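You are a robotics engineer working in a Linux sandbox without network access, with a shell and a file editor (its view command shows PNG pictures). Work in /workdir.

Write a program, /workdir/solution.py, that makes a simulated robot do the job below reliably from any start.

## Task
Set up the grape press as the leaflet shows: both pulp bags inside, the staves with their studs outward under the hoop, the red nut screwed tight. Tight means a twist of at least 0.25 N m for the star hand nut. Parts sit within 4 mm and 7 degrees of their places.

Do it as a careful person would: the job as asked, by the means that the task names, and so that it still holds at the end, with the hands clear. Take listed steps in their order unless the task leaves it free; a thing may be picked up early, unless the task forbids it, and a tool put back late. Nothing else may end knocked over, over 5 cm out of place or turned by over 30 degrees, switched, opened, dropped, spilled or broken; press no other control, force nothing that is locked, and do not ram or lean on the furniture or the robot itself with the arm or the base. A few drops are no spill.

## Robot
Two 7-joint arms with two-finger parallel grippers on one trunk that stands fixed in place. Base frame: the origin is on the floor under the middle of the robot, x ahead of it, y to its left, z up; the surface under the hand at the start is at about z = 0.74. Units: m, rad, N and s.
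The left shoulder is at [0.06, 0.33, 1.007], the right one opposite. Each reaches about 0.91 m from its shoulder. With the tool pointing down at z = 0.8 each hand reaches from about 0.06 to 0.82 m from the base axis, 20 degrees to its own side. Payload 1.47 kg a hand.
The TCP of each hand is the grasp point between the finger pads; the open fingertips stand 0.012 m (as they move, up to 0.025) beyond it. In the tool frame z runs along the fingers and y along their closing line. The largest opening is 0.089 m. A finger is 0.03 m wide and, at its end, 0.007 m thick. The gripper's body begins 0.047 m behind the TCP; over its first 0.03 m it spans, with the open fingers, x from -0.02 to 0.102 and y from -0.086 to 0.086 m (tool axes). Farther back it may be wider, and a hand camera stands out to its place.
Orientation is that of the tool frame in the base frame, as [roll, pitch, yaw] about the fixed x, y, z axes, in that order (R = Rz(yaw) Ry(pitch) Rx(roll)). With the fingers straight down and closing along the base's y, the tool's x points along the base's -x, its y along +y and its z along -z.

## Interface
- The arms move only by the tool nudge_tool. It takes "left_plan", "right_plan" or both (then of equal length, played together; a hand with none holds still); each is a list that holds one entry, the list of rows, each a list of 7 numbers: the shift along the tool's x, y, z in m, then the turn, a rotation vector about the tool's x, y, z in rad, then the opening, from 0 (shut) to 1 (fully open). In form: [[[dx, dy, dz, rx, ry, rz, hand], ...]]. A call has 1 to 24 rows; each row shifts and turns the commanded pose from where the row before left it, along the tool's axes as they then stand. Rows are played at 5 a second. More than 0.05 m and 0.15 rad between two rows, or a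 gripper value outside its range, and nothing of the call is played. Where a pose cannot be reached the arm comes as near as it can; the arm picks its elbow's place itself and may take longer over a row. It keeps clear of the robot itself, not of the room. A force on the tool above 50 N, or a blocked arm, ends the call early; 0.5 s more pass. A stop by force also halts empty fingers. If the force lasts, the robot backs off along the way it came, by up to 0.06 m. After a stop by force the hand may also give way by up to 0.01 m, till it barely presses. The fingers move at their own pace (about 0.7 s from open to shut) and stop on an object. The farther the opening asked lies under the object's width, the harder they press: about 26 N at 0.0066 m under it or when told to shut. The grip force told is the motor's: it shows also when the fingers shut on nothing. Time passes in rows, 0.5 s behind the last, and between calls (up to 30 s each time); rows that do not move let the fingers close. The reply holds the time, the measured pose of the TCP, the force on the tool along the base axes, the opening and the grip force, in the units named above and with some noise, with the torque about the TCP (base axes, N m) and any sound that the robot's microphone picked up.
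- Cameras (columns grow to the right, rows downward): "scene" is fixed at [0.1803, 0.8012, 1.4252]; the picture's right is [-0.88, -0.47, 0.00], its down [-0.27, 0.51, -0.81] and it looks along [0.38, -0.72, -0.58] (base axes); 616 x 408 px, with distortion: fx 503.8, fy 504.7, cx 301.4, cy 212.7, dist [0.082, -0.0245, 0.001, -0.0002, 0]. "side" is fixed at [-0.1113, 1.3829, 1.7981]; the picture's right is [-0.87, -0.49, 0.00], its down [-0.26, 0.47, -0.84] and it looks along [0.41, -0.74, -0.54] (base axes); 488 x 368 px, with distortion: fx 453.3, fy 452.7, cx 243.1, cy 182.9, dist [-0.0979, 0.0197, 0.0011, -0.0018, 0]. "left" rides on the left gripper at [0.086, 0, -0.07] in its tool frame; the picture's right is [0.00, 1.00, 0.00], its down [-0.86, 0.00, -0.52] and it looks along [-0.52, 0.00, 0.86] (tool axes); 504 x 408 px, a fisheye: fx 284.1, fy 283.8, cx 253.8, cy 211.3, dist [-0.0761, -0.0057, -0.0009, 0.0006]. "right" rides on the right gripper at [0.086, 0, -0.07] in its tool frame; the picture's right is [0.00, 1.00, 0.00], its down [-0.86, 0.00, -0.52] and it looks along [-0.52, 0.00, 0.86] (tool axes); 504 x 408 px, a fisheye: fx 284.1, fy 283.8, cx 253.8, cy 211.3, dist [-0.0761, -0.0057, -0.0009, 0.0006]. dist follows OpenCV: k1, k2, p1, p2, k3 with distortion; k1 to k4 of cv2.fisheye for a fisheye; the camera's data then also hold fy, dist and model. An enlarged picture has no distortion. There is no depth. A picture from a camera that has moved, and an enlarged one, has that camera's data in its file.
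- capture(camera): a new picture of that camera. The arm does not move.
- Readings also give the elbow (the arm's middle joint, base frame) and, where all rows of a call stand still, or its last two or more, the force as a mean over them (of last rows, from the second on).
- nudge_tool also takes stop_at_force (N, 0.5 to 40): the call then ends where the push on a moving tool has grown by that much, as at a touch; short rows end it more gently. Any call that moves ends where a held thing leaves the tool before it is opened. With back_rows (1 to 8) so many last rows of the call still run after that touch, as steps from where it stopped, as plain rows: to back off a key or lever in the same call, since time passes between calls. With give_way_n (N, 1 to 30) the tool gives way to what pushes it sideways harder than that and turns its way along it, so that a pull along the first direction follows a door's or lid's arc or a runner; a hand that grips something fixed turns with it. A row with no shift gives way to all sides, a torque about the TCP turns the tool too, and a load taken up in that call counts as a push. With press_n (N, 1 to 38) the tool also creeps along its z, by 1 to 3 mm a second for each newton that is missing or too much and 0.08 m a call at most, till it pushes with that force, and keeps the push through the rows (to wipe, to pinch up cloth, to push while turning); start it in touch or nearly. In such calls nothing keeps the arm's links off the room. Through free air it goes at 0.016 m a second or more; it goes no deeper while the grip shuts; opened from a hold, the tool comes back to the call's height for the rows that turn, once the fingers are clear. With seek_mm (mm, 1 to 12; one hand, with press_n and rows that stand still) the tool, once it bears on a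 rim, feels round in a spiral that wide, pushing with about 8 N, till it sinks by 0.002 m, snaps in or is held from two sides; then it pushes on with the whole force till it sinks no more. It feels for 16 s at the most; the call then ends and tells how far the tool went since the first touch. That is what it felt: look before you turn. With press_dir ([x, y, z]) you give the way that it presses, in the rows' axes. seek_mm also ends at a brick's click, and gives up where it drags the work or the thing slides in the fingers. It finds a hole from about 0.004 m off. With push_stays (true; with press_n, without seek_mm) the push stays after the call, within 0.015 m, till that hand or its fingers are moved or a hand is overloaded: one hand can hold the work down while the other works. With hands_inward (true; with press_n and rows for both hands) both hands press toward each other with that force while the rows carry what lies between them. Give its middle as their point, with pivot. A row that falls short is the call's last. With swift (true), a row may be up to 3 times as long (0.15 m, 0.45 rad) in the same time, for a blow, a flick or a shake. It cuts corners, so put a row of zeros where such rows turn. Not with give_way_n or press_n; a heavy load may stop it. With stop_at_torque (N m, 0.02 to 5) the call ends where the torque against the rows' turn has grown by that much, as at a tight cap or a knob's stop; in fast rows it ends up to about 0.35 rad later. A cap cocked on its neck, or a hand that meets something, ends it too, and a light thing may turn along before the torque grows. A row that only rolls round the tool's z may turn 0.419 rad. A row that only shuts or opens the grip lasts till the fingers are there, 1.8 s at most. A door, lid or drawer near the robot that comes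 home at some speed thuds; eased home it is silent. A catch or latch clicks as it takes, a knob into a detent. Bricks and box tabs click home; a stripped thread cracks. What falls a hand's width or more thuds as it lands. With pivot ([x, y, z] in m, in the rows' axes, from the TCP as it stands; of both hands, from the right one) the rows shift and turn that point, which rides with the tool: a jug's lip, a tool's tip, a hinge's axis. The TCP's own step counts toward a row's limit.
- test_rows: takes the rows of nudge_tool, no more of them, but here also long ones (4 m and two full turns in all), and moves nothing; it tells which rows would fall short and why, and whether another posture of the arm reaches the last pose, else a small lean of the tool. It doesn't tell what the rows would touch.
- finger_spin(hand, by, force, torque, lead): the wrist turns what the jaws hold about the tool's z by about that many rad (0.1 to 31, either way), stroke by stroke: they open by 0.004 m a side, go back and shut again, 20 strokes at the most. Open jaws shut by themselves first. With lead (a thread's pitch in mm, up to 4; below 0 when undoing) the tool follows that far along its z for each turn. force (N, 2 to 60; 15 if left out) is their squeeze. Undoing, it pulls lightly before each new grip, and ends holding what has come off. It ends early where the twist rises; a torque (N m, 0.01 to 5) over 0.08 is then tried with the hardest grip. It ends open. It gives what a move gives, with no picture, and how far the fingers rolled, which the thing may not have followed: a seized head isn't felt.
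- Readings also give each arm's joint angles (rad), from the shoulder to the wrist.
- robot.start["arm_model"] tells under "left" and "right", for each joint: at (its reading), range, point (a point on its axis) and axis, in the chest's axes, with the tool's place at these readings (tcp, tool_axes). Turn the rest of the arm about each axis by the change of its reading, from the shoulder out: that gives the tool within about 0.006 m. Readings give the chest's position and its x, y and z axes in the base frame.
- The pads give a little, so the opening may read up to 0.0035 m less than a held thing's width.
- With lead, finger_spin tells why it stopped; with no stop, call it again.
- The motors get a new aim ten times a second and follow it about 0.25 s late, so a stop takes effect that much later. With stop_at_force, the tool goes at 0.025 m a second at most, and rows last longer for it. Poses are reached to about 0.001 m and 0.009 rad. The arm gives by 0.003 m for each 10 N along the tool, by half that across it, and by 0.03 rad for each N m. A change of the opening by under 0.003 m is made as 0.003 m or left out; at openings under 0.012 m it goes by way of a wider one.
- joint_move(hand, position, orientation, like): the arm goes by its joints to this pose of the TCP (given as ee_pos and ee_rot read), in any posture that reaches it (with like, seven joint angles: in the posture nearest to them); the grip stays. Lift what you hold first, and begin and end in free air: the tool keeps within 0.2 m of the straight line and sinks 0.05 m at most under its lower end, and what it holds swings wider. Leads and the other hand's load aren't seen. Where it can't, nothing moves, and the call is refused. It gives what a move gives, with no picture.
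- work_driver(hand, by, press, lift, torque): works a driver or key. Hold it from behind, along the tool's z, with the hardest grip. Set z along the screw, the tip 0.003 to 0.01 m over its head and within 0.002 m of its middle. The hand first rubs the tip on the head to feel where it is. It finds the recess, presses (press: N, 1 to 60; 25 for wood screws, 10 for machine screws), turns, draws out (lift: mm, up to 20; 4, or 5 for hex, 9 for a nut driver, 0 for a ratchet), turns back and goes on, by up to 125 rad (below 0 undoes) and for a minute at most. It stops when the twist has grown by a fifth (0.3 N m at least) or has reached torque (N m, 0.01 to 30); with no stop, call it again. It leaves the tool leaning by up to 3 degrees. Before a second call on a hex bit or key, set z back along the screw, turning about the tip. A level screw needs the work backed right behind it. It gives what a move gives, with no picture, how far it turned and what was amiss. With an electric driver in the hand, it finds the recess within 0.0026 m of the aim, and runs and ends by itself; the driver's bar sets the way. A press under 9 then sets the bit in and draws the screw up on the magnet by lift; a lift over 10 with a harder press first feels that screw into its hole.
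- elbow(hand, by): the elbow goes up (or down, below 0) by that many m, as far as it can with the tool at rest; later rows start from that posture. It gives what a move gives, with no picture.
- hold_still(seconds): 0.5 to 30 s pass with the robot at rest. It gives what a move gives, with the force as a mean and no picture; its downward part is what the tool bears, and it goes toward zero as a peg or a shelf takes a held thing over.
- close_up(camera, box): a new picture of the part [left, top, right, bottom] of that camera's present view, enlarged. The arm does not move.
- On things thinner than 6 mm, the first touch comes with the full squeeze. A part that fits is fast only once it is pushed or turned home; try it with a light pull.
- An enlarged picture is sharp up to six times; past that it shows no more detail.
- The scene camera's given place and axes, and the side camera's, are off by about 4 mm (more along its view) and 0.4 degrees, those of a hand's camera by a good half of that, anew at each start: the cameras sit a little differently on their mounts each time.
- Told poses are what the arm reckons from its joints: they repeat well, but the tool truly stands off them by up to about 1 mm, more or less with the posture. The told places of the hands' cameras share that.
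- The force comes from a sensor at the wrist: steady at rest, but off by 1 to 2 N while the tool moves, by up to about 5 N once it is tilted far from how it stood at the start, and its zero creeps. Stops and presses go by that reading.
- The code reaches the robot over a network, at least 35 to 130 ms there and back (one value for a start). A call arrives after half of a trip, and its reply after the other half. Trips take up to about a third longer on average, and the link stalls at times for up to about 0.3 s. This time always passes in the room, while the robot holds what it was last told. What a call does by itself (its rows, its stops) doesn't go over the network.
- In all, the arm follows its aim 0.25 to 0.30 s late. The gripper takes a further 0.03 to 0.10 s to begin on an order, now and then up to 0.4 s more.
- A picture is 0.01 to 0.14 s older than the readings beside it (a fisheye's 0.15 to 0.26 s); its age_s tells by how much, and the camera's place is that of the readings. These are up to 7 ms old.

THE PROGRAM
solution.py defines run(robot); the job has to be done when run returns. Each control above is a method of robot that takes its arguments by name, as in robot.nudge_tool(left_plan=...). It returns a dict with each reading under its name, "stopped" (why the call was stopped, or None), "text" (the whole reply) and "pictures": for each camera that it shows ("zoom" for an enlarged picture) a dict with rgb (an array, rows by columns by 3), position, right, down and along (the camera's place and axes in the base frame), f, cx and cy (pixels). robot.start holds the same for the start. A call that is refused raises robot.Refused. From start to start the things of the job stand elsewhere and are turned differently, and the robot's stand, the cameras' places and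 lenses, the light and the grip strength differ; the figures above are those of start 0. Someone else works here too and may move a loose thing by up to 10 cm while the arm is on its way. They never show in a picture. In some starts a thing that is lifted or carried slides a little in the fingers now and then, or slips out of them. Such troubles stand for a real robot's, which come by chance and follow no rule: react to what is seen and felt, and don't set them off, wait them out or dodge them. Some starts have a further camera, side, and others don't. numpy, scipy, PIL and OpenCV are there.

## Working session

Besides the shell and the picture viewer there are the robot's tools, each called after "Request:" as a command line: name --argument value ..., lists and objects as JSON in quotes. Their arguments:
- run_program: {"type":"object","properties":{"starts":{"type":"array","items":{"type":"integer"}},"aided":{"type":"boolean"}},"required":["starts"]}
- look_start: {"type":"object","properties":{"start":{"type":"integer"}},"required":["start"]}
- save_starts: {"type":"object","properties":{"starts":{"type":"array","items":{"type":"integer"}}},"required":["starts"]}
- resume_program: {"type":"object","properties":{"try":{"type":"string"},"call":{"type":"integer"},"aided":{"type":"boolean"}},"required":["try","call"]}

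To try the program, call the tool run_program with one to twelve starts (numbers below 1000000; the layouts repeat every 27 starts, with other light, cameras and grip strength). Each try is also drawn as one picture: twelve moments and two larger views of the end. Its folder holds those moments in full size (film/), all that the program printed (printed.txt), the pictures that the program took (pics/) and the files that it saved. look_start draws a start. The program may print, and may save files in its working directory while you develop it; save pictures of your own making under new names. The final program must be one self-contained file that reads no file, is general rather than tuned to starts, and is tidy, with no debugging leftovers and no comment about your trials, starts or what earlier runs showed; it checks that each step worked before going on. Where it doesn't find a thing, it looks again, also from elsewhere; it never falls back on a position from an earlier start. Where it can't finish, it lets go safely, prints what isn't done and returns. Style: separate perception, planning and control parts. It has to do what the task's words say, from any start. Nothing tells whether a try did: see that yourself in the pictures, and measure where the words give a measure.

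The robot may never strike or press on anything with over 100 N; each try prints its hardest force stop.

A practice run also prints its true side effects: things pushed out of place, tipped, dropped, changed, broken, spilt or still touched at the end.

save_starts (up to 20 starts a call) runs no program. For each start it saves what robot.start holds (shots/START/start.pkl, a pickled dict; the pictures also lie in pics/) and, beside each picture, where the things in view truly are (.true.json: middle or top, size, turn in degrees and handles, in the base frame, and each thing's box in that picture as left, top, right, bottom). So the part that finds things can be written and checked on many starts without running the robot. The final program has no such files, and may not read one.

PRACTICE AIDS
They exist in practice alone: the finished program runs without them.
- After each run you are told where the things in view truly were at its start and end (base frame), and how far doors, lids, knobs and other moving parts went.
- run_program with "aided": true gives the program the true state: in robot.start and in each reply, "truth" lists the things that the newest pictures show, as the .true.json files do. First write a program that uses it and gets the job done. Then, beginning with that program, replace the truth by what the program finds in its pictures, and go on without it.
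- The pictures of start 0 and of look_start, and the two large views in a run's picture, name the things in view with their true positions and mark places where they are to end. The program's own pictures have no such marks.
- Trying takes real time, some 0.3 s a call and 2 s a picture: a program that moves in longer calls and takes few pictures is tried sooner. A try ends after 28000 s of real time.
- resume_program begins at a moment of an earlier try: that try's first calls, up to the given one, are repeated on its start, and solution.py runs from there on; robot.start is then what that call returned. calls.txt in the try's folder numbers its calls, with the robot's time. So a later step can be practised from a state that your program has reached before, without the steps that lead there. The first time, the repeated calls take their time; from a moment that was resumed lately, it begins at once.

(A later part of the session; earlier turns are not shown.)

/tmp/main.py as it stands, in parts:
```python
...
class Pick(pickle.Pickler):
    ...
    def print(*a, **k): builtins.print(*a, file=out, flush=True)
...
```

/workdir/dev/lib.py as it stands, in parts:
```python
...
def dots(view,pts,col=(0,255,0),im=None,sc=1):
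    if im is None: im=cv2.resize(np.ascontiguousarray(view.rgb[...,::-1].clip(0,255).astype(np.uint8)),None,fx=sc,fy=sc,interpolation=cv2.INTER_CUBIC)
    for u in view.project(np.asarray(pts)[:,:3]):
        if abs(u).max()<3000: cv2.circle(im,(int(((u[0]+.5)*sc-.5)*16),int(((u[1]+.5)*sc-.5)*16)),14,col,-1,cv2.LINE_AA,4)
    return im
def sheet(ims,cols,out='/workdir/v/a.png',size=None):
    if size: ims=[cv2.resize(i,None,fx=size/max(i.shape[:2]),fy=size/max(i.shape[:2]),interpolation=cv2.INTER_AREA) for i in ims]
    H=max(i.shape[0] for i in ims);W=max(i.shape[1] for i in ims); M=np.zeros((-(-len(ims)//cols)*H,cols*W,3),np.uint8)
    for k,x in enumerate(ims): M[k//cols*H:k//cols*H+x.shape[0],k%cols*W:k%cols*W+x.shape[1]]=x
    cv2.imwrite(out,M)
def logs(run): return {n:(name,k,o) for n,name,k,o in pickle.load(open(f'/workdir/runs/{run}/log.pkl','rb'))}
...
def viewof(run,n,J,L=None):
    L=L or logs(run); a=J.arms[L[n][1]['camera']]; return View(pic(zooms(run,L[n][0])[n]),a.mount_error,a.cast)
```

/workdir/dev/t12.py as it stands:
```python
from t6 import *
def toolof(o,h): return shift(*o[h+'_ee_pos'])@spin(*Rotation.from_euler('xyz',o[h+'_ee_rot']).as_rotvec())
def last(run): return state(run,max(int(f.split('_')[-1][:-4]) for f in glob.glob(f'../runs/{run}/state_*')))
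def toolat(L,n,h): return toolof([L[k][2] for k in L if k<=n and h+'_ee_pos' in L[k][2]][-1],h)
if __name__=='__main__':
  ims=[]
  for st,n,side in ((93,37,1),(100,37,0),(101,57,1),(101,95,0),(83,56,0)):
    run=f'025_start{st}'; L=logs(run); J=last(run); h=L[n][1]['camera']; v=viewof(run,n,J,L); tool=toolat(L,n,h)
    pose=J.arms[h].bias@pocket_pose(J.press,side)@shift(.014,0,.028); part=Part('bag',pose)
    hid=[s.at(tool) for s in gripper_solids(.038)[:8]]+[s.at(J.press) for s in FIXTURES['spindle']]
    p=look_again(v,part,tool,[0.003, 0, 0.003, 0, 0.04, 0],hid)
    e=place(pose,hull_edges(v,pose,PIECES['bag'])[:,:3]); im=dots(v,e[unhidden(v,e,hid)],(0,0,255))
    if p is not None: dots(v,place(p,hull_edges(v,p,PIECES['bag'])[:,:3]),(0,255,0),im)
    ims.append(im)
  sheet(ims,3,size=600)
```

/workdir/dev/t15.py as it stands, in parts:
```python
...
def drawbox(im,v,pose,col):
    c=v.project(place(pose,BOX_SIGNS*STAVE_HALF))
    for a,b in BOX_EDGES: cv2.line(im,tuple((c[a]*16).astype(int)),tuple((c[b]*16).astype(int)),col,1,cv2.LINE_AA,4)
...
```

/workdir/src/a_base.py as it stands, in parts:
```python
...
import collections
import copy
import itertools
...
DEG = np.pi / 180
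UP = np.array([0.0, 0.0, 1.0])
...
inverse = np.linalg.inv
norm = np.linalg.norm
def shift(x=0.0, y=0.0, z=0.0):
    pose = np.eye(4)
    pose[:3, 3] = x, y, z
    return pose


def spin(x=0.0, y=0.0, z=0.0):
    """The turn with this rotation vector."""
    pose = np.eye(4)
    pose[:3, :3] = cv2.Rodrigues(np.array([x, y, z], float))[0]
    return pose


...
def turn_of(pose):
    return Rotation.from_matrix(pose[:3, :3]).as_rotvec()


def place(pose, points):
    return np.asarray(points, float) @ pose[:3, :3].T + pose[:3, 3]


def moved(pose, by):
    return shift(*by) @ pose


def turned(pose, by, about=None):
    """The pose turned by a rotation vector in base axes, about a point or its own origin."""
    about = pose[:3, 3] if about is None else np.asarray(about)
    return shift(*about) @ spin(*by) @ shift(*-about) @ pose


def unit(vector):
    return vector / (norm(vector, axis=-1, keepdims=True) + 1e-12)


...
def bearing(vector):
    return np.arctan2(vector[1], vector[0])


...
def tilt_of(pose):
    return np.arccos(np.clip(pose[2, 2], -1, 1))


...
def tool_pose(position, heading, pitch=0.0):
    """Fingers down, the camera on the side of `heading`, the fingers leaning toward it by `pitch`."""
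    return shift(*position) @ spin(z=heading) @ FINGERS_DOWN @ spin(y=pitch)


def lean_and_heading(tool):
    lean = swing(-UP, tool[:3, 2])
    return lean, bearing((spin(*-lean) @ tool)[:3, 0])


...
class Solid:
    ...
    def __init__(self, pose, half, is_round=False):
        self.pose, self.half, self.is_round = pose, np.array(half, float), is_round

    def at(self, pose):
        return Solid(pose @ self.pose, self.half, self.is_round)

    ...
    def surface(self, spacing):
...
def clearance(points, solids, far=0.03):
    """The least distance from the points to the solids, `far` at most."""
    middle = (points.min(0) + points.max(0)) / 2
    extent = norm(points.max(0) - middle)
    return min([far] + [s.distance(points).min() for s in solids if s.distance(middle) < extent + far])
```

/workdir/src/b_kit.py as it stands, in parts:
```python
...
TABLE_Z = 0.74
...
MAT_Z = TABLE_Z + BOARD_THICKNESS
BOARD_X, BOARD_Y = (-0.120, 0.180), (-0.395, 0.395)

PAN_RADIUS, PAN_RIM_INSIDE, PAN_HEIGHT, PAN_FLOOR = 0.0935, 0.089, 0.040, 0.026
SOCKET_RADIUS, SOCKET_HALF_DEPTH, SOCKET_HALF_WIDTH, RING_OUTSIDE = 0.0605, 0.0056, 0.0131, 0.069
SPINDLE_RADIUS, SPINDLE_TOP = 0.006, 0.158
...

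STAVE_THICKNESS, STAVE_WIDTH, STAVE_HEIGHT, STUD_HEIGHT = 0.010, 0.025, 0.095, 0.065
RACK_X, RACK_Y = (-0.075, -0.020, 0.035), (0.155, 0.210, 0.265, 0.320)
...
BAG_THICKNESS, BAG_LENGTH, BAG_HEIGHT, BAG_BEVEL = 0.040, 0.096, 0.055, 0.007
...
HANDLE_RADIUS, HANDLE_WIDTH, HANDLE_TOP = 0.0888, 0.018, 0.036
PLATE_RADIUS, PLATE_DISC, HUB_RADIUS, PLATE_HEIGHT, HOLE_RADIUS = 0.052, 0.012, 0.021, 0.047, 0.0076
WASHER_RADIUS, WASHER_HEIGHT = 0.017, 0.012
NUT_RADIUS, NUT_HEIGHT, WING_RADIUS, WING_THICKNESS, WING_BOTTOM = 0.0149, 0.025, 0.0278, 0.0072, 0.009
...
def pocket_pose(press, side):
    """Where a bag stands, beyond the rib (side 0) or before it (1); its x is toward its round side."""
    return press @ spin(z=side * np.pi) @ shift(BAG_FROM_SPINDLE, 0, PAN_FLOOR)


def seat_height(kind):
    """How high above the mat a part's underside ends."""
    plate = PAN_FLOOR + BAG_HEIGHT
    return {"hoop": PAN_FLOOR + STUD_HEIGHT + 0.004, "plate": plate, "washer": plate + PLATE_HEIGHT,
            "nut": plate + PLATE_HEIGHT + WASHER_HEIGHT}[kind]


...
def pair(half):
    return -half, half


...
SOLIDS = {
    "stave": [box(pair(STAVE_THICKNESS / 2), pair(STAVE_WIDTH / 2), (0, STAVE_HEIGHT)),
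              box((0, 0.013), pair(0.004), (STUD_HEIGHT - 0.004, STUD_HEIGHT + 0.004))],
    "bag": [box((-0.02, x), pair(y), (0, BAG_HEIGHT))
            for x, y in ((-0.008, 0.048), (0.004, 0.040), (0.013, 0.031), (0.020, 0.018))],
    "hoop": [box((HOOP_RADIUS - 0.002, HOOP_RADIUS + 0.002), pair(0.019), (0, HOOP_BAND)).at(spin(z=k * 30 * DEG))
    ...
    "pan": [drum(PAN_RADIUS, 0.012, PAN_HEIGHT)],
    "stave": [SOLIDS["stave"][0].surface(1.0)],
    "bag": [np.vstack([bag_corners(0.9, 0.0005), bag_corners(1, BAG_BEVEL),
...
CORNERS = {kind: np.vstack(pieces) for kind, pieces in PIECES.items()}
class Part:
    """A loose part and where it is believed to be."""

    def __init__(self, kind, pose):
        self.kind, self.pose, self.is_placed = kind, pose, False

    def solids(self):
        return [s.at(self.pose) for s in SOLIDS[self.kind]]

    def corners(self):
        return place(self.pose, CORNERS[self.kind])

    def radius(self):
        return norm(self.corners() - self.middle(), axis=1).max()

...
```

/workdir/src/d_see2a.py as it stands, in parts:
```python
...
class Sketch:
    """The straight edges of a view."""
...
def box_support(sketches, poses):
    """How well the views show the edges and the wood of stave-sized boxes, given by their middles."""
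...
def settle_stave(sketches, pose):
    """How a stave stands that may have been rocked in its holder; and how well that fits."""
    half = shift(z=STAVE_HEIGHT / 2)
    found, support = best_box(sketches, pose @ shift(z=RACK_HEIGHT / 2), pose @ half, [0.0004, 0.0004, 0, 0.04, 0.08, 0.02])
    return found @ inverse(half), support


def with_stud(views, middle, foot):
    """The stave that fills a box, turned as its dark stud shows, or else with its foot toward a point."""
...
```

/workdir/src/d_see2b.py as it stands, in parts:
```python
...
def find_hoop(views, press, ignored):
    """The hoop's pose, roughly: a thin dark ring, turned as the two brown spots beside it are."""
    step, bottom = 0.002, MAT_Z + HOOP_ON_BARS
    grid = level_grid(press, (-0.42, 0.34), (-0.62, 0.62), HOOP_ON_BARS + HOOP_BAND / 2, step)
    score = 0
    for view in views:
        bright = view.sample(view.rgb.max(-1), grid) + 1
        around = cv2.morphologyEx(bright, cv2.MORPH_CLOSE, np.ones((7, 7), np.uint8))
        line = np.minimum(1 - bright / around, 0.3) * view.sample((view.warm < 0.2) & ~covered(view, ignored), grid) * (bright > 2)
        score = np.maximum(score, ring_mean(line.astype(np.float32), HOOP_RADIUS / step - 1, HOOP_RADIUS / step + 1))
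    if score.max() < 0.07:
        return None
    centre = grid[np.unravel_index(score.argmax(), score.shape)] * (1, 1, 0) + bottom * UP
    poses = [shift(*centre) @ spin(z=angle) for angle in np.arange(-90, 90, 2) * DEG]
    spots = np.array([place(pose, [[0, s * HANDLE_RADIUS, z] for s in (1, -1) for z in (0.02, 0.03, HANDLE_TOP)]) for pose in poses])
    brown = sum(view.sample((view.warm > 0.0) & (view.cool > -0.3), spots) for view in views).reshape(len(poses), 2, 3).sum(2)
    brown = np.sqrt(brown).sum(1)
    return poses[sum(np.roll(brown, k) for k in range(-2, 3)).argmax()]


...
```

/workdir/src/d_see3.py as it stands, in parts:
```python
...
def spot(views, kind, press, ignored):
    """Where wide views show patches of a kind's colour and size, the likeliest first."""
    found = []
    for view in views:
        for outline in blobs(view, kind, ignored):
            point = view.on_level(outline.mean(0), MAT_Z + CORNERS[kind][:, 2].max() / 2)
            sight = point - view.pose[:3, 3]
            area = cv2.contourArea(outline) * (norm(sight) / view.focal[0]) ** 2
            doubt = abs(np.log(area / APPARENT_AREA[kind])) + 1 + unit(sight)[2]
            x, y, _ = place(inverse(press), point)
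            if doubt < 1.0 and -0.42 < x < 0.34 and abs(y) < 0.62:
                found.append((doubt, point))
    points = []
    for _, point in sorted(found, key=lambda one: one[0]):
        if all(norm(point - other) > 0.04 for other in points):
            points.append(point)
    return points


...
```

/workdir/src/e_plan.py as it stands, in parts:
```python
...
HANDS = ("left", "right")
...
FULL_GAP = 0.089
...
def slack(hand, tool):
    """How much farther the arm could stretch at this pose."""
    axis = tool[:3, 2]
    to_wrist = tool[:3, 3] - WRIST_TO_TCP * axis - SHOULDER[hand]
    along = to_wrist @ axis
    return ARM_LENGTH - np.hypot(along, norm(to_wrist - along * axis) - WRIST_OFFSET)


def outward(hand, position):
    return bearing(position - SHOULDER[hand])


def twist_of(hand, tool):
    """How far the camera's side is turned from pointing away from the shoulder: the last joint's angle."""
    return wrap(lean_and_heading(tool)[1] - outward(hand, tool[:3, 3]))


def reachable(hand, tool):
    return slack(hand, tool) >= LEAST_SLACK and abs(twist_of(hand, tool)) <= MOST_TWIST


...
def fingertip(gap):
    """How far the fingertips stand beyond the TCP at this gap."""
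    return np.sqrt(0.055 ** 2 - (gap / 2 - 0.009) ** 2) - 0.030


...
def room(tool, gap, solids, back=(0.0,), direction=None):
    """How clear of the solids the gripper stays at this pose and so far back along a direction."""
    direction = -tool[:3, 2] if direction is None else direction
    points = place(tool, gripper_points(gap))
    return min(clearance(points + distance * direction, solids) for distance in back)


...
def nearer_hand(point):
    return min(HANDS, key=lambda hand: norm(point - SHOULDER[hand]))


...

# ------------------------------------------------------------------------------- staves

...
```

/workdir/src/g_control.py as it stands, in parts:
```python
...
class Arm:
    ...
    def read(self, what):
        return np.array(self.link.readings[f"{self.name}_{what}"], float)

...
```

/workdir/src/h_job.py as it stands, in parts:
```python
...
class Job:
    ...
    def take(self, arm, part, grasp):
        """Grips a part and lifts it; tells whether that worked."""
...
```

View /workdir/v/a.png

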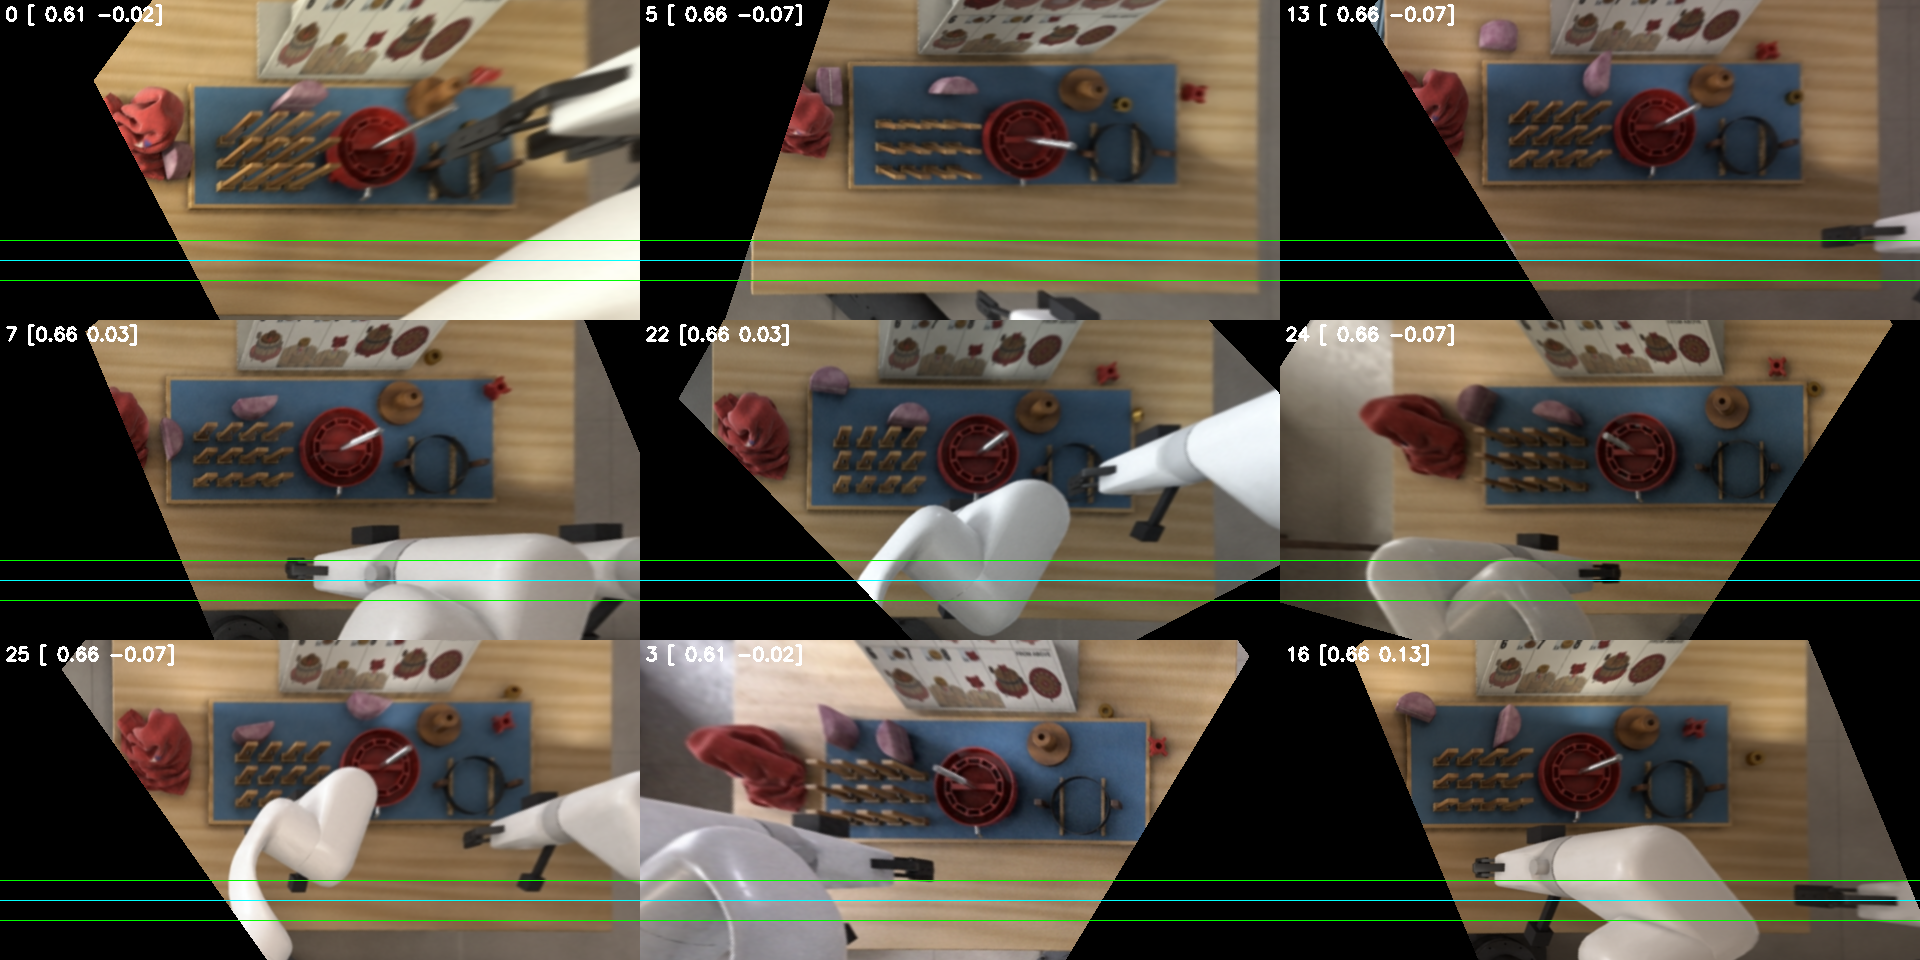

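```bash
cd /workdir && cp -r src src_bak6 && python3 - <<'E'
import re
def sub(f,a,b,n=1):
    s=open(f).read(); assert s.count(a)>=1,(f,a); open(f,'w').write(s.replace(a,b) if n==0 else s.replace(a,b,n))
# kit
sub('src/b_kit.py','"stave": [SOLIDS["stave"][0].surface(1.0)],','"stave": [s.surface(1.0) for s in SOLIDS["stave"]],')
sub('src/b_kit.py','''    def __init__(self, kind, pose):
        self.kind, self.pose, self.is_placed = kind, pose, False
''','''    def __init__(self, kind, pose):
        self.kind, self.pose = kind, pose
        self.is_placed, self.is_disturbed = False, False
        self.missed_from = []  # tool poses at which the fingers did not get it
''')
sub('src/b_kit.py','''BOARD_X, BOARD_Y = (-0.120, 0.180), (-0.395, 0.395)
''','''BOARD_X, BOARD_Y = (-0.120, 0.180), (-0.395, 0.395)
TABLE_X, TABLE_Y = (-0.42, 0.34), (-0.62, 0.62)
''')
sub('src/d_see3.py','-0.42 < x < 0.34 and abs(y) < 0.62','TABLE_X[0] < x < TABLE_X[1] and abs(y) < TABLE_Y[1]')
sub('src/d_see2b.py','(-0.42, 0.34), (-0.62, 0.62)','TABLE_X, TABLE_Y')
# planning: move the stave section behind the generic one
s=open('src/e_plan.py').read(); i=s.index('# ------------------------------------------------------------------------------- staves')
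open('src/e_plan.py','w').write(s[:i].rstrip()+'\n\n')
E
cat > src/f_plan2.py <<'E'

# ------------------------------------------------------------------------------- grasps

# `gap` is the opening and `taking` the tool in the part's frame as the fingers come;
# `holding` is the tool once they have shut.
Grasp = collections.namedtuple("Grasp", "cost width gap taking holding")

APPROACH = 0.05
MOST_LEAN = 50 * DEG
NUT_BETWEEN_WINGS = 0.041


def degrees(*values):
    return np.array(values) * DEG


def grasp_with(cost, width, taking, holding):
    return Grasp(cost, width, min(width + 0.016 + width / 8, FULL_GAP - 0.002), taking, holding)


def roll_of(grasp):
    return norm(turn_of(inverse(grasp.taking) @ grasp.holding))


def pinch(point, heading, pitch, width, cost=0.0, roll=0.0, frame=np.eye(4)):
    """The grasp with the fingertips on either side of a point; the upright through it runs up the pads."""
    tips = frame @ tool_pose(point, heading, pitch)
    back = shift(0.008 * np.clip(pitch / (20 * DEG), -1, 1), 0, -fingertip(width))
    cost += (pitch / (30 * DEG)) ** 2 + (roll / (9 * DEG)) ** 2
    return grasp_with(cost, width, tips @ shift(z=-0.01) @ spin(x=roll) @ shift(z=0.01) @ back, tips @ back)


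def bag_grasp(side, way, lean):
    """The pads on a bag's flat and round side, toward one end and leaning out, clear of the spindle."""
    tips = tool_pose((0, side * (0.009 + 0.0155 * np.cos(lean)), 0.030), way * np.pi / 2, -lean * side * way)
    return grasp_with(((lean - 19 * DEG) / (7 * DEG)) ** 2, BAG_THICKNESS, *2 * [tips @ shift(z=-fingertip(BAG_THICKNESS))])


def stave_grasp(side, pitch):
    """The pads on the top of a stave's faces, the camera on one side."""
    tips = tool_pose([0, side * 0.009 * np.sin(pitch), STAVE_HEIGHT - 0.014 + 0.008 * abs(np.sin(pitch))], side * np.pi / 2, pitch)
    return grasp_with((pitch / (14 * DEG)) ** 2, STAVE_THICKNESS, *2 * [tips @ shift(z=-fingertip(STAVE_THICKNESS))])


@functools.cache
def exact_grasps(kind):
    """Grasps with which a part can be put into its place."""
    around, pitches = np.arange(24) * 15 * DEG, degrees(0, 8, -8, 16, -16, 24, -24)
    if kind == "bag":
        return [bag_grasp(*how) for how in itertools.product((1, -1), (1, -1), degrees(13, 16, 20, 26, 32))]
    if kind == "stave":
        return [stave_grasp(*how) for how in itertools.product((1, -1), [*pitches, 30 * DEG])]
    if kind == "hoop":
        return [pinch((0, side * HANDLE_RADIUS, 0.017 + 0.008 * abs(np.sin(pitch))), heading, pitch, HANDLE_WIDTH)
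                for side, heading, pitch in itertools.product((1, -1), (0, np.pi), pitches[:5])]
    if kind == "nut":
        return [pinch((0, 0, 0.008), heading, 0, NUT_BETWEEN_WINGS) for heading in degrees(45, 135, 225, 315)]
    low, width = {"plate": (0.022, 2 * HUB_RADIUS), "washer": (0.003, 2 * WASHER_RADIUS)}[kind]
    return [pinch((0, 0, low + 0.008 * abs(np.sin(pitch))), heading, pitch, width)
            for heading, pitch in itertools.product(around, pitches)]


def long_sides(kind):
    """For each long side on which a stave or a bag can lie: a frame under its middle, x along its length,
    and its width as it lies there."""
    middle, sizes = {"stave": (shift(z=STAVE_HEIGHT / 2) @ spin(y=-np.pi / 2), (STAVE_WIDTH, STAVE_THICKNESS)),
                     "bag": (shift(z=BAG_HEIGHT / 2) @ spin(z=np.pi / 2), (BAG_THICKNESS, BAG_HEIGHT))}[kind]
    return [(middle @ spin(x=k * np.pi / 2) @ shift(z=-sizes[1 - k % 2] / 2), sizes[k % 2]) for k in range(4)]


def side_grasps(kind, lows, alongs, pitches, rolls):
    """Grasps across a stave or a bag on any long side; `lows` tells for each width how low the fingertips go."""
    return [pinch((along, 0, low + 0.0075 * abs(np.sin(pitch))), heading, pitch, width, depth + abs(along) / 0.03, roll, frame)
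            for frame, width in long_sides(kind) for depth, low in enumerate(lows[width])
            for along, heading, pitch, roll in itertools.product(alongs, (0, np.pi), pitches, rolls)]


@functools.cache
def rough_grasps(kind):
    """Grasps that will do to bring a part to a better spot; it may rock into line with the pads."""
    around, pitches = np.arange(24) * 15 * DEG, np.arange(-70, 71, 10) * DEG
    rolls = degrees(0, 6, -6, 12, -12, 18, -18, 24, -24, 30, -30)
    if kind == "stave":
        return side_grasps(kind, {STAVE_WIDTH: (0.002, 0.0045), STAVE_THICKNESS: (0.006, 0.013)},
                           (0, 0.015, -0.015, 0.03, -0.03, 0.04, -0.04), np.arange(-105, 106, 7.5) * DEG, degrees(0, 20, -20))
    if kind == "bag":
        return side_grasps(kind, {BAG_THICKNESS: (0.019, 0.029), BAG_HEIGHT: (0.010, 0.018)}, (0, 0.015, -0.015), pitches[2:-2], rolls)
    if kind == "hoop":
        return [pinch((0, side * HANDLE_RADIUS, 0.020), heading, pitch, HANDLE_WIDTH)
                for side, heading, pitch in itertools.product((1, -1), (0, np.pi), pitches[3:-3])]
    sides, lows, rolls = {
        "plate": ([(h, 2 * HUB_RADIUS, 0) for h in around], (0.024,), rolls[:1]),
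        "washer": ([(h, 2 * WASHER_RADIUS, 0) for h in around], (0.003, 0.005), rolls[:3]),
        "nut": ([(h, NUT_BETWEEN_WINGS, 0) for h in degrees(45, 135, 225, 315)]
                + [(h, 2 * WING_RADIUS, 1) for h in degrees(0, 90, 180, 270)], (0.008, 0.013), rolls[:7]),
    }[kind]
    return [pinch((0, 0, low + 0.004 * abs(np.sin(pitch))), heading, pitch, width, cost + depth, roll)
            for (heading, width, cost), (depth, low), pitch, roll in itertools.product(sides, enumerate(lows), pitches, rolls)]


def strain(hand, tool):
    """How awkward a pose is for an arm; infinite where it is out of reach."""
    lean = np.arccos(np.clip(-tool[2, 2], -1, 1))
    if lean > MOST_LEAN or not reachable(hand, tool):
        return np.inf
    spare = slack(hand, tool)
    return (twist_of(hand, tool) / 2.2) ** 2 + 60 * max(0.025 - spare, spare - 0.33, 0) + (lean / (30 * DEG)) ** 2


def taking_cost(hand, part, grasp):
    """The strain of a grasp, and more for each time that one like it has failed."""
    tool = part.pose @ grasp.taking
    return strain(hand, tool) + 4 * sum(norm((tool - other)[:3] * (1, 1, 1, 20)) < 0.4 for other in part.missed_from)


def fitted(part, grasp, solids):
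    """The grasp, with the fingers less wide if need be; None where there is no room for it."""
    tool = part.pose @ grasp.taking
    if room(tool, grasp.width, solids) > 0.0008 and room(tool, grasp.width, solids, (0.03, 0.06, 0.1), UP) > 0.004:
        for cost, gap in ((0, grasp.gap), (1.5, (grasp.gap + grasp.width) / 2)):
            if room(tool, gap, solids + part.solids(), (0, 0.02, APPROACH)) > 0.0015:
                return grasp._replace(cost=grasp.cost + cost, gap=gap)
    return None


# --------------------------------------------------------------------------------- ways

Way = collections.namedtuple("Way", "cost hand grasp goal")

LOOK_SWING, LOOK_HEIGHT = 7 * DEG, 0.012


def can_leave(goal, grasp, solids):
    return room(goal @ grasp.holding, grasp.width + 0.003, solids, (0, 0.02, 0.05), UP) > 0.0008


def easiest_ends(hand, grasp, goals, limit=np.inf):
    """Those of the goals, given with their costs, to which an arm can bring a part; the easiest first."""
    ends = [(cost + strain(hand, goal @ grasp.holding), goal) for cost, goal in goals]
    return sorted((end for end in ends if end[0] < limit), key=lambda end: end[0])[:12]


def plan_way(part, grasps, goals, solids):
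    """The easiest way for one arm to take a part to one of the goals(hand, grasp), given with their costs; or None."""
    takes = [(grasp.cost + taking_cost(hand, part, grasp), hand, grasp) for hand in HANDS for grasp in grasps]
    best = None
    for cost, hand, grasp in sorted(takes, key=lambda take: take[0]):
        limit = np.inf if best is None else best.cost - 0.3
        if cost >= limit:
            break
        ends = easiest_ends(hand, grasp, goals(hand, grasp), limit - cost)
        fit = fitted(part, grasp, solids) if ends else None
        if fit is not None:
            cost += fit.cost - grasp.cost
            best = next((Way(cost + more, hand, fit, goal) for more, goal in ends
                         if cost + more < limit and can_leave(goal, grasp, solids)), best)
    return best


def socket_entry(hand, socket, lean):
    """The stave at the mouth of its socket, its top leaning toward the shoulder by `lean`."""
    away = spin(z=outward(hand, socket[:3, 3]))[:3, 0]
    return turned(moved(socket, (PAN_HEIGHT - PAN_FLOOR) * UP), np.cross(away, UP) * lean)


def look_pose(entry, grasp):
    """Above the socket, with the stave's foot swung outward, clear of its neighbours."""
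    return turned(moved(entry @ grasp, LOOK_HEIGHT * UP), -entry[:3, 1] * LOOK_SWING)


def stave_ways(stave, socket):
    """The ways that the arms reach to take a stave to the mouth of a socket, the easiest first."""
    ways = []
    for hand, grasp in itertools.product(HANDS, exact_grasps("stave")):
        taking = taking_cost(hand, stave, grasp)
        for lean in degrees(0, 1, 2, 3, 4, 5) if taking < np.inf else ():
            entry = socket_entry(hand, socket, lean)
            tool = entry @ grasp.holding
            if reachable(hand, tool):
                cost = (grasp.cost + 0.3 * taking + (lean / (1.7 * DEG)) ** 2 + (twist_of(hand, tool) / 2.5) ** 2
                        + 0.4 * (hand == "right") + 100 * max(0.012 - slack(hand, tool), 0))
                ways.append(Way(cost, hand, grasp, entry))
                break
    return sorted(ways, key=lambda way: way.cost)


def next_stave(staves, sockets, count):
    """The stave to set next and its socket, one of the first few. One that is not known to stand goes first;
    the others are shared out so that all are easy to bring."""
    for stave in staves:
        if stave.is_disturbed or tilt_of(stave.pose) > 15 * DEG:
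            return stave, sockets[0]
    ways = [[(stave_ways(stave, socket) + [Way(40, "left", None, None)])[0] for stave in staves] for socket in sockets]
    order = 0.001 * np.outer(np.arange(len(sockets)), np.arange(len(staves)))
    pairs = list(zip(*linear_sum_assignment(np.array([[way.cost for way in row] for row in ways]) - order)))
    row, column = max(pairs[:count], key=lambda pair: ways[pair[0]][pair[1]].hand == "right")
    return staves[column], sockets[row]


def seats(kind, press, taken):
    """The poses in which a part is where the leaflet shows it; the nut at the top of the thread."""
    if kind == "bag":
        return [pocket_pose(press, side) for side in (0, 1)
                if all(norm(pocket_pose(press, side)[:3, 3] - pose[:3, 3]) > 0.02 for pose in taken)]
    height = SPINDLE_TOP if kind == "nut" else seat_height(kind)
    return [press @ shift(z=height) @ spin(z=a) for a in np.arange(0, 360, 180 if kind == "hoop" else 30) * DEG]


def plan_exact(part, goals, solids):
    """A way that takes a part straight to one of its goals, or None."""
    if part.kind == "stave":
        for way in stave_ways(part, goals[0]):
            grasp = fitted(part, way.grasp, solids)
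            if grasp and room(look_pose(way.goal, grasp.holding), STAVE_THICKNESS, solids, (0, 0.04), UP) > 0.002:
                return way._replace(grasp=grasp)
    elif tilt_of(part.pose) < 6 * DEG:
        return plan_way(part, exact_grasps(part.kind), lambda hand, grasp: [(0, goal) for goal in goals], solids)
    return None


# ------------------------------------------------------------- by way of the free table

def grounded(kind, pose):
    return moved(pose, (TABLE_Z - place(pose, CORNERS[kind])[:, 2].min()) * UP)


def table_spots(kind, attitude, press, solids, rating):
    """Free poses on the table before the board for a part in an attitude, each with its cost, which is
    what rating(part) gives. Staves go toward the rack's end, and the rest toward the robot's middle."""
    part, spots = Part(kind, attitude), []
    nearest, handiest = BOARD_X[0] - 0.035 - 0.6 * part.radius(), RACK_Y[1] if kind == "stave" else -press[1, 3] / 2
    places = itertools.product((0, 0.07), np.arange(-0.30, 0.37, 0.06))
    for back, y in sorted(places, key=lambda at: 3 * at[0] + abs(at[1] - handiest)):
        for yaw in np.arange(0, 360, 30) * DEG:
            there = Part(kind, grounded(kind, press @ shift(nearest - back, y) @ spin(z=yaw) @ shift(*-part.middle()) @ attitude))
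            if clearance(there.corners() + 0.03 * UP, solids) > 0.02:
                spots.append((rating(there), there.pose))
        if sum(cost < np.inf for cost, _ in spots) > 12:
            break
    return [spot for spot in spots if spot[0] < np.inf]


def leaning_less(kind, spots, grasp):
    """Those spots that the tool's lean allows; a small part may be tipped a little to spare the lean."""
    lean = norm(lean_and_heading(spots[0][1] @ grasp.holding)[0]) if spots else np.inf
    if kind not in ("washer", "nut") or lean < MOST_LEAN - 10 * DEG:
        return spots if lean < MOST_LEAN else []
    return [(cost + 10 * tip, grounded(kind, turned(pose, -unit(lean_and_heading(pose @ grasp.holding)[0]) * tip)))
            for cost, pose in spots for tip in degrees(0, 10, 20) if lean - tip < MOST_LEAN]


def standing_spots(kind, press, goals, solids):
    """Spots on the table where a part can stand, and from where it can go to a goal if any are given."""
    def onward(there):
        if not goals or kind in ("plate", "washer"):
            return 0.0
        way = plan_exact(there, goals, solids)
        return np.inf if way is None else way.cost

    return table_spots(kind, np.eye(4), press, solids, onward)


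def lying_spots(kind, press, solids):
    """For each long side of a stave or a bag, spots on the table where it can lie so that it is easily stood up."""
    def awkwardness(there):
        turn = bearing(-there.pose[:3, 2]) - outward(nearer_hand(there.middle()), there.middle())
        return np.inf if np.cos(turn) < 0.3 else 1 - np.cos(turn)

    return [table_spots(kind, spin(*turn_of(inverse(frame))), press, solids, awkwardness)
            for frame, _ in long_sides(kind) if abs(frame[2, 2]) < 0.5]


def plan_table_way(part, spot_sets, solids, grasps=None):
    """A way to one of some sets of spots, each set for one attitude; or None."""
    def ends(hand, grasp):
        return [end for spots in spot_sets for end in leaning_less(part.kind, spots, grasp)]

    return plan_way(part, grasps or rough_grasps(part.kind), ends, solids)


def plan_staging(part, press, goals, solids):
    """A way to a spot on the table from where the part is easier to bring to a goal; or None."""
    way = plan_table_way(part, [standing_spots(part.kind, press, goals, solids)], solids)
    if way is None and part.kind in ("stave", "bag"):
        return plan_table_way(part, lying_spots(part.kind, press, solids), solids)
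    return way
E
sed -i 's/^import copy$/import copy\nimport functools/' src/a_base.py; python3 --version; grep -h "lowered" runs/026_start10[04]/dbg.txt
```

```text
Python 3.13.15
[73s #41]   lowered [0.7 0.  0.1] [-0.4 -0.5  0.2] [ 0.05 -0.16  0.05]
[108s #62]   lowered [-0.1 -0.3 -1.7] [0.3 0.  1. ] [0.   0.18 0.08]
[486s #271]   lowered [ 0.3  0.3 -1.9] [-0.3 -1.   1.3] [0.03 0.07 0.01]
[522s #294]   lowered [ 0.3 -0.3 -0.1] [ 0.3 -0.1  0.2] [0.   0.01 0.01]
[557s #316]   lowered [-0.5  0.4 -0.5] [ 0.1 -0.2  0.7] [0.01 0.   0.01]
[588s #338]   lowered [-0.3 -0.7 12.1] [-1.  -0.9 -2. ] [0.02 0.06 0.  ]
[119s #60]   lowered [ 0.2 -0.1  1. ] [ 0.  -0.2  0.1] [-0.05  0.02  0.01]
[194s #96]   lowered [ 0.6 -0.3  0.8] [0.1 0.  0.1] [0.   0.04 0.02]
[574s #296]   lowered [ 0.7 -0.3 -1.8] [-0.3 -0.5  1.4] [0.02 0.16 0.04]
[610s #317]   lowered [-1.  -0.2 -0.8] [ 0.  -0.1  0.7] [0.04 0.05 0.  ]
[674s #354]   lowered [ 0.   0.4 25.7] [ 0.2 -0.2 -0.6] [ 0.03  0.02 -0.01]
[681s #356]   lowered [-0.3 -0.3 -1.6] [-0.1 -0.2  0.3] [ 0.03  0.01 -0.01]
[766s #402]   lowered [-0.2 -1.3 11.2] [-2.9 -3.2  0.2] [ 0.14 -0.04 -0.02]
```

```bash
cd /workdir && sed -i 's/0.010, 0.025, 0.095, 0.065/0.010, 0.025, 0.095, 0.063/' src/b_kit.py && cd dev && cat > t18.py <<'E'
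from t15 import *
ims=[]
for st in (100,104,89,83):
    run=f'026_start{st}'; L=logs(run); J=last(run); rack=[p for p in J.parts if p.kind=='stave']; r=[]
    for n,(name,k,o) in L.items():
        if name=='close_up' and n+1 in L and L[n+1][1].get('stop_at_force')==8:
            h=k['camera']; v=viewof(run,n,J,L); tool=toolat(L,n,h)
            pose=min((J.press@shift(x,y,0)@spin(z=np.pi) for x in RACK_X for y in RACK_Y),key=lambda p:norm((p-tool)[:2,3]))
            t=time.time(); S=[Sketch(v)]; s0=box_support(S,(pose@shift(z=.0475))[None])[0]; p,s=settle_stave(S,pose)
            alt=with_stud([v],p@shift(z=.0475),pose[:3,3])
            r.append(f"{s0:.2f}/{s:.2f} {norm(place(p,[0,0,.085])-place(pose,[0,0,.085]))*1000:.1f}{'' if norm(alt-p)<.01 else 'X'}")
            im=(v.rgb[...,::-1]*1.2).clip(0,255).astype(np.uint8).copy(); drawbox(im,v,p@shift(z=.0475),(0,255,0)); dots(v,place(p,[[x,0,STUD_HEIGHT] for x in (.008,.010,.012)]),(0,0,255),im); ims.append(im)
    print(st,round(time.time()-t,1),' | '.join(r))
sheet(ims[::3],5,size=390)
E
python3 t18.py
```

```text
100 1.8 0.50/0.77 0.9 | 0.58/0.84 1.0 | 0.25/0.79 1.4 | 0.34/0.79 2.2 | 0.20/0.70 1.6 | 0.31/0.70 1.5 | 0.20/0.80 1.2 | 0.21/0.86 1.5 | 0.33/0.76 1.6 | 0.34/0.80 1.5 | 0.12/0.79 2.6 | 0.11/0.77 2.2
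104 1.7 0.54/0.75 1.4 | 0.51/0.68 0.8 | 0.19/0.66 1.5 | 0.23/0.62 1.1 | 0.40/0.80 1.0 | 0.36/0.71 1.4 | 0.26/0.67 1.0 | 0.33/0.80 1.0 | 0.48/0.75 1.3 | 0.62/0.78 1.4 | 0.58/0.73 1.5 | 0.52/0.73 1.4
89 1.8 0.50/0.81 1.8 | 0.46/0.79 2.1 | 0.31/0.80 1.4 | 0.46/0.76 0.8 | 0.40/0.81 1.3 | 0.36/0.86 0.7 | 0.59/0.73 1.4 | 0.31/0.82 1.7
83 1.7 0.57/0.79 1.2 | 0.46/0.84 1.5 | 0.49/0.85 1.3 | 0.20/0.58 0.8 | 0.16/0.37 1.6 | 0.33/0.77 1.1 | 0.30/0.64 1.8 | 0.18/0.36 1.8 | 0.57/0.79 0.5 | 0.44/0.78 0.6 | 0.54/0.82 0.9
```

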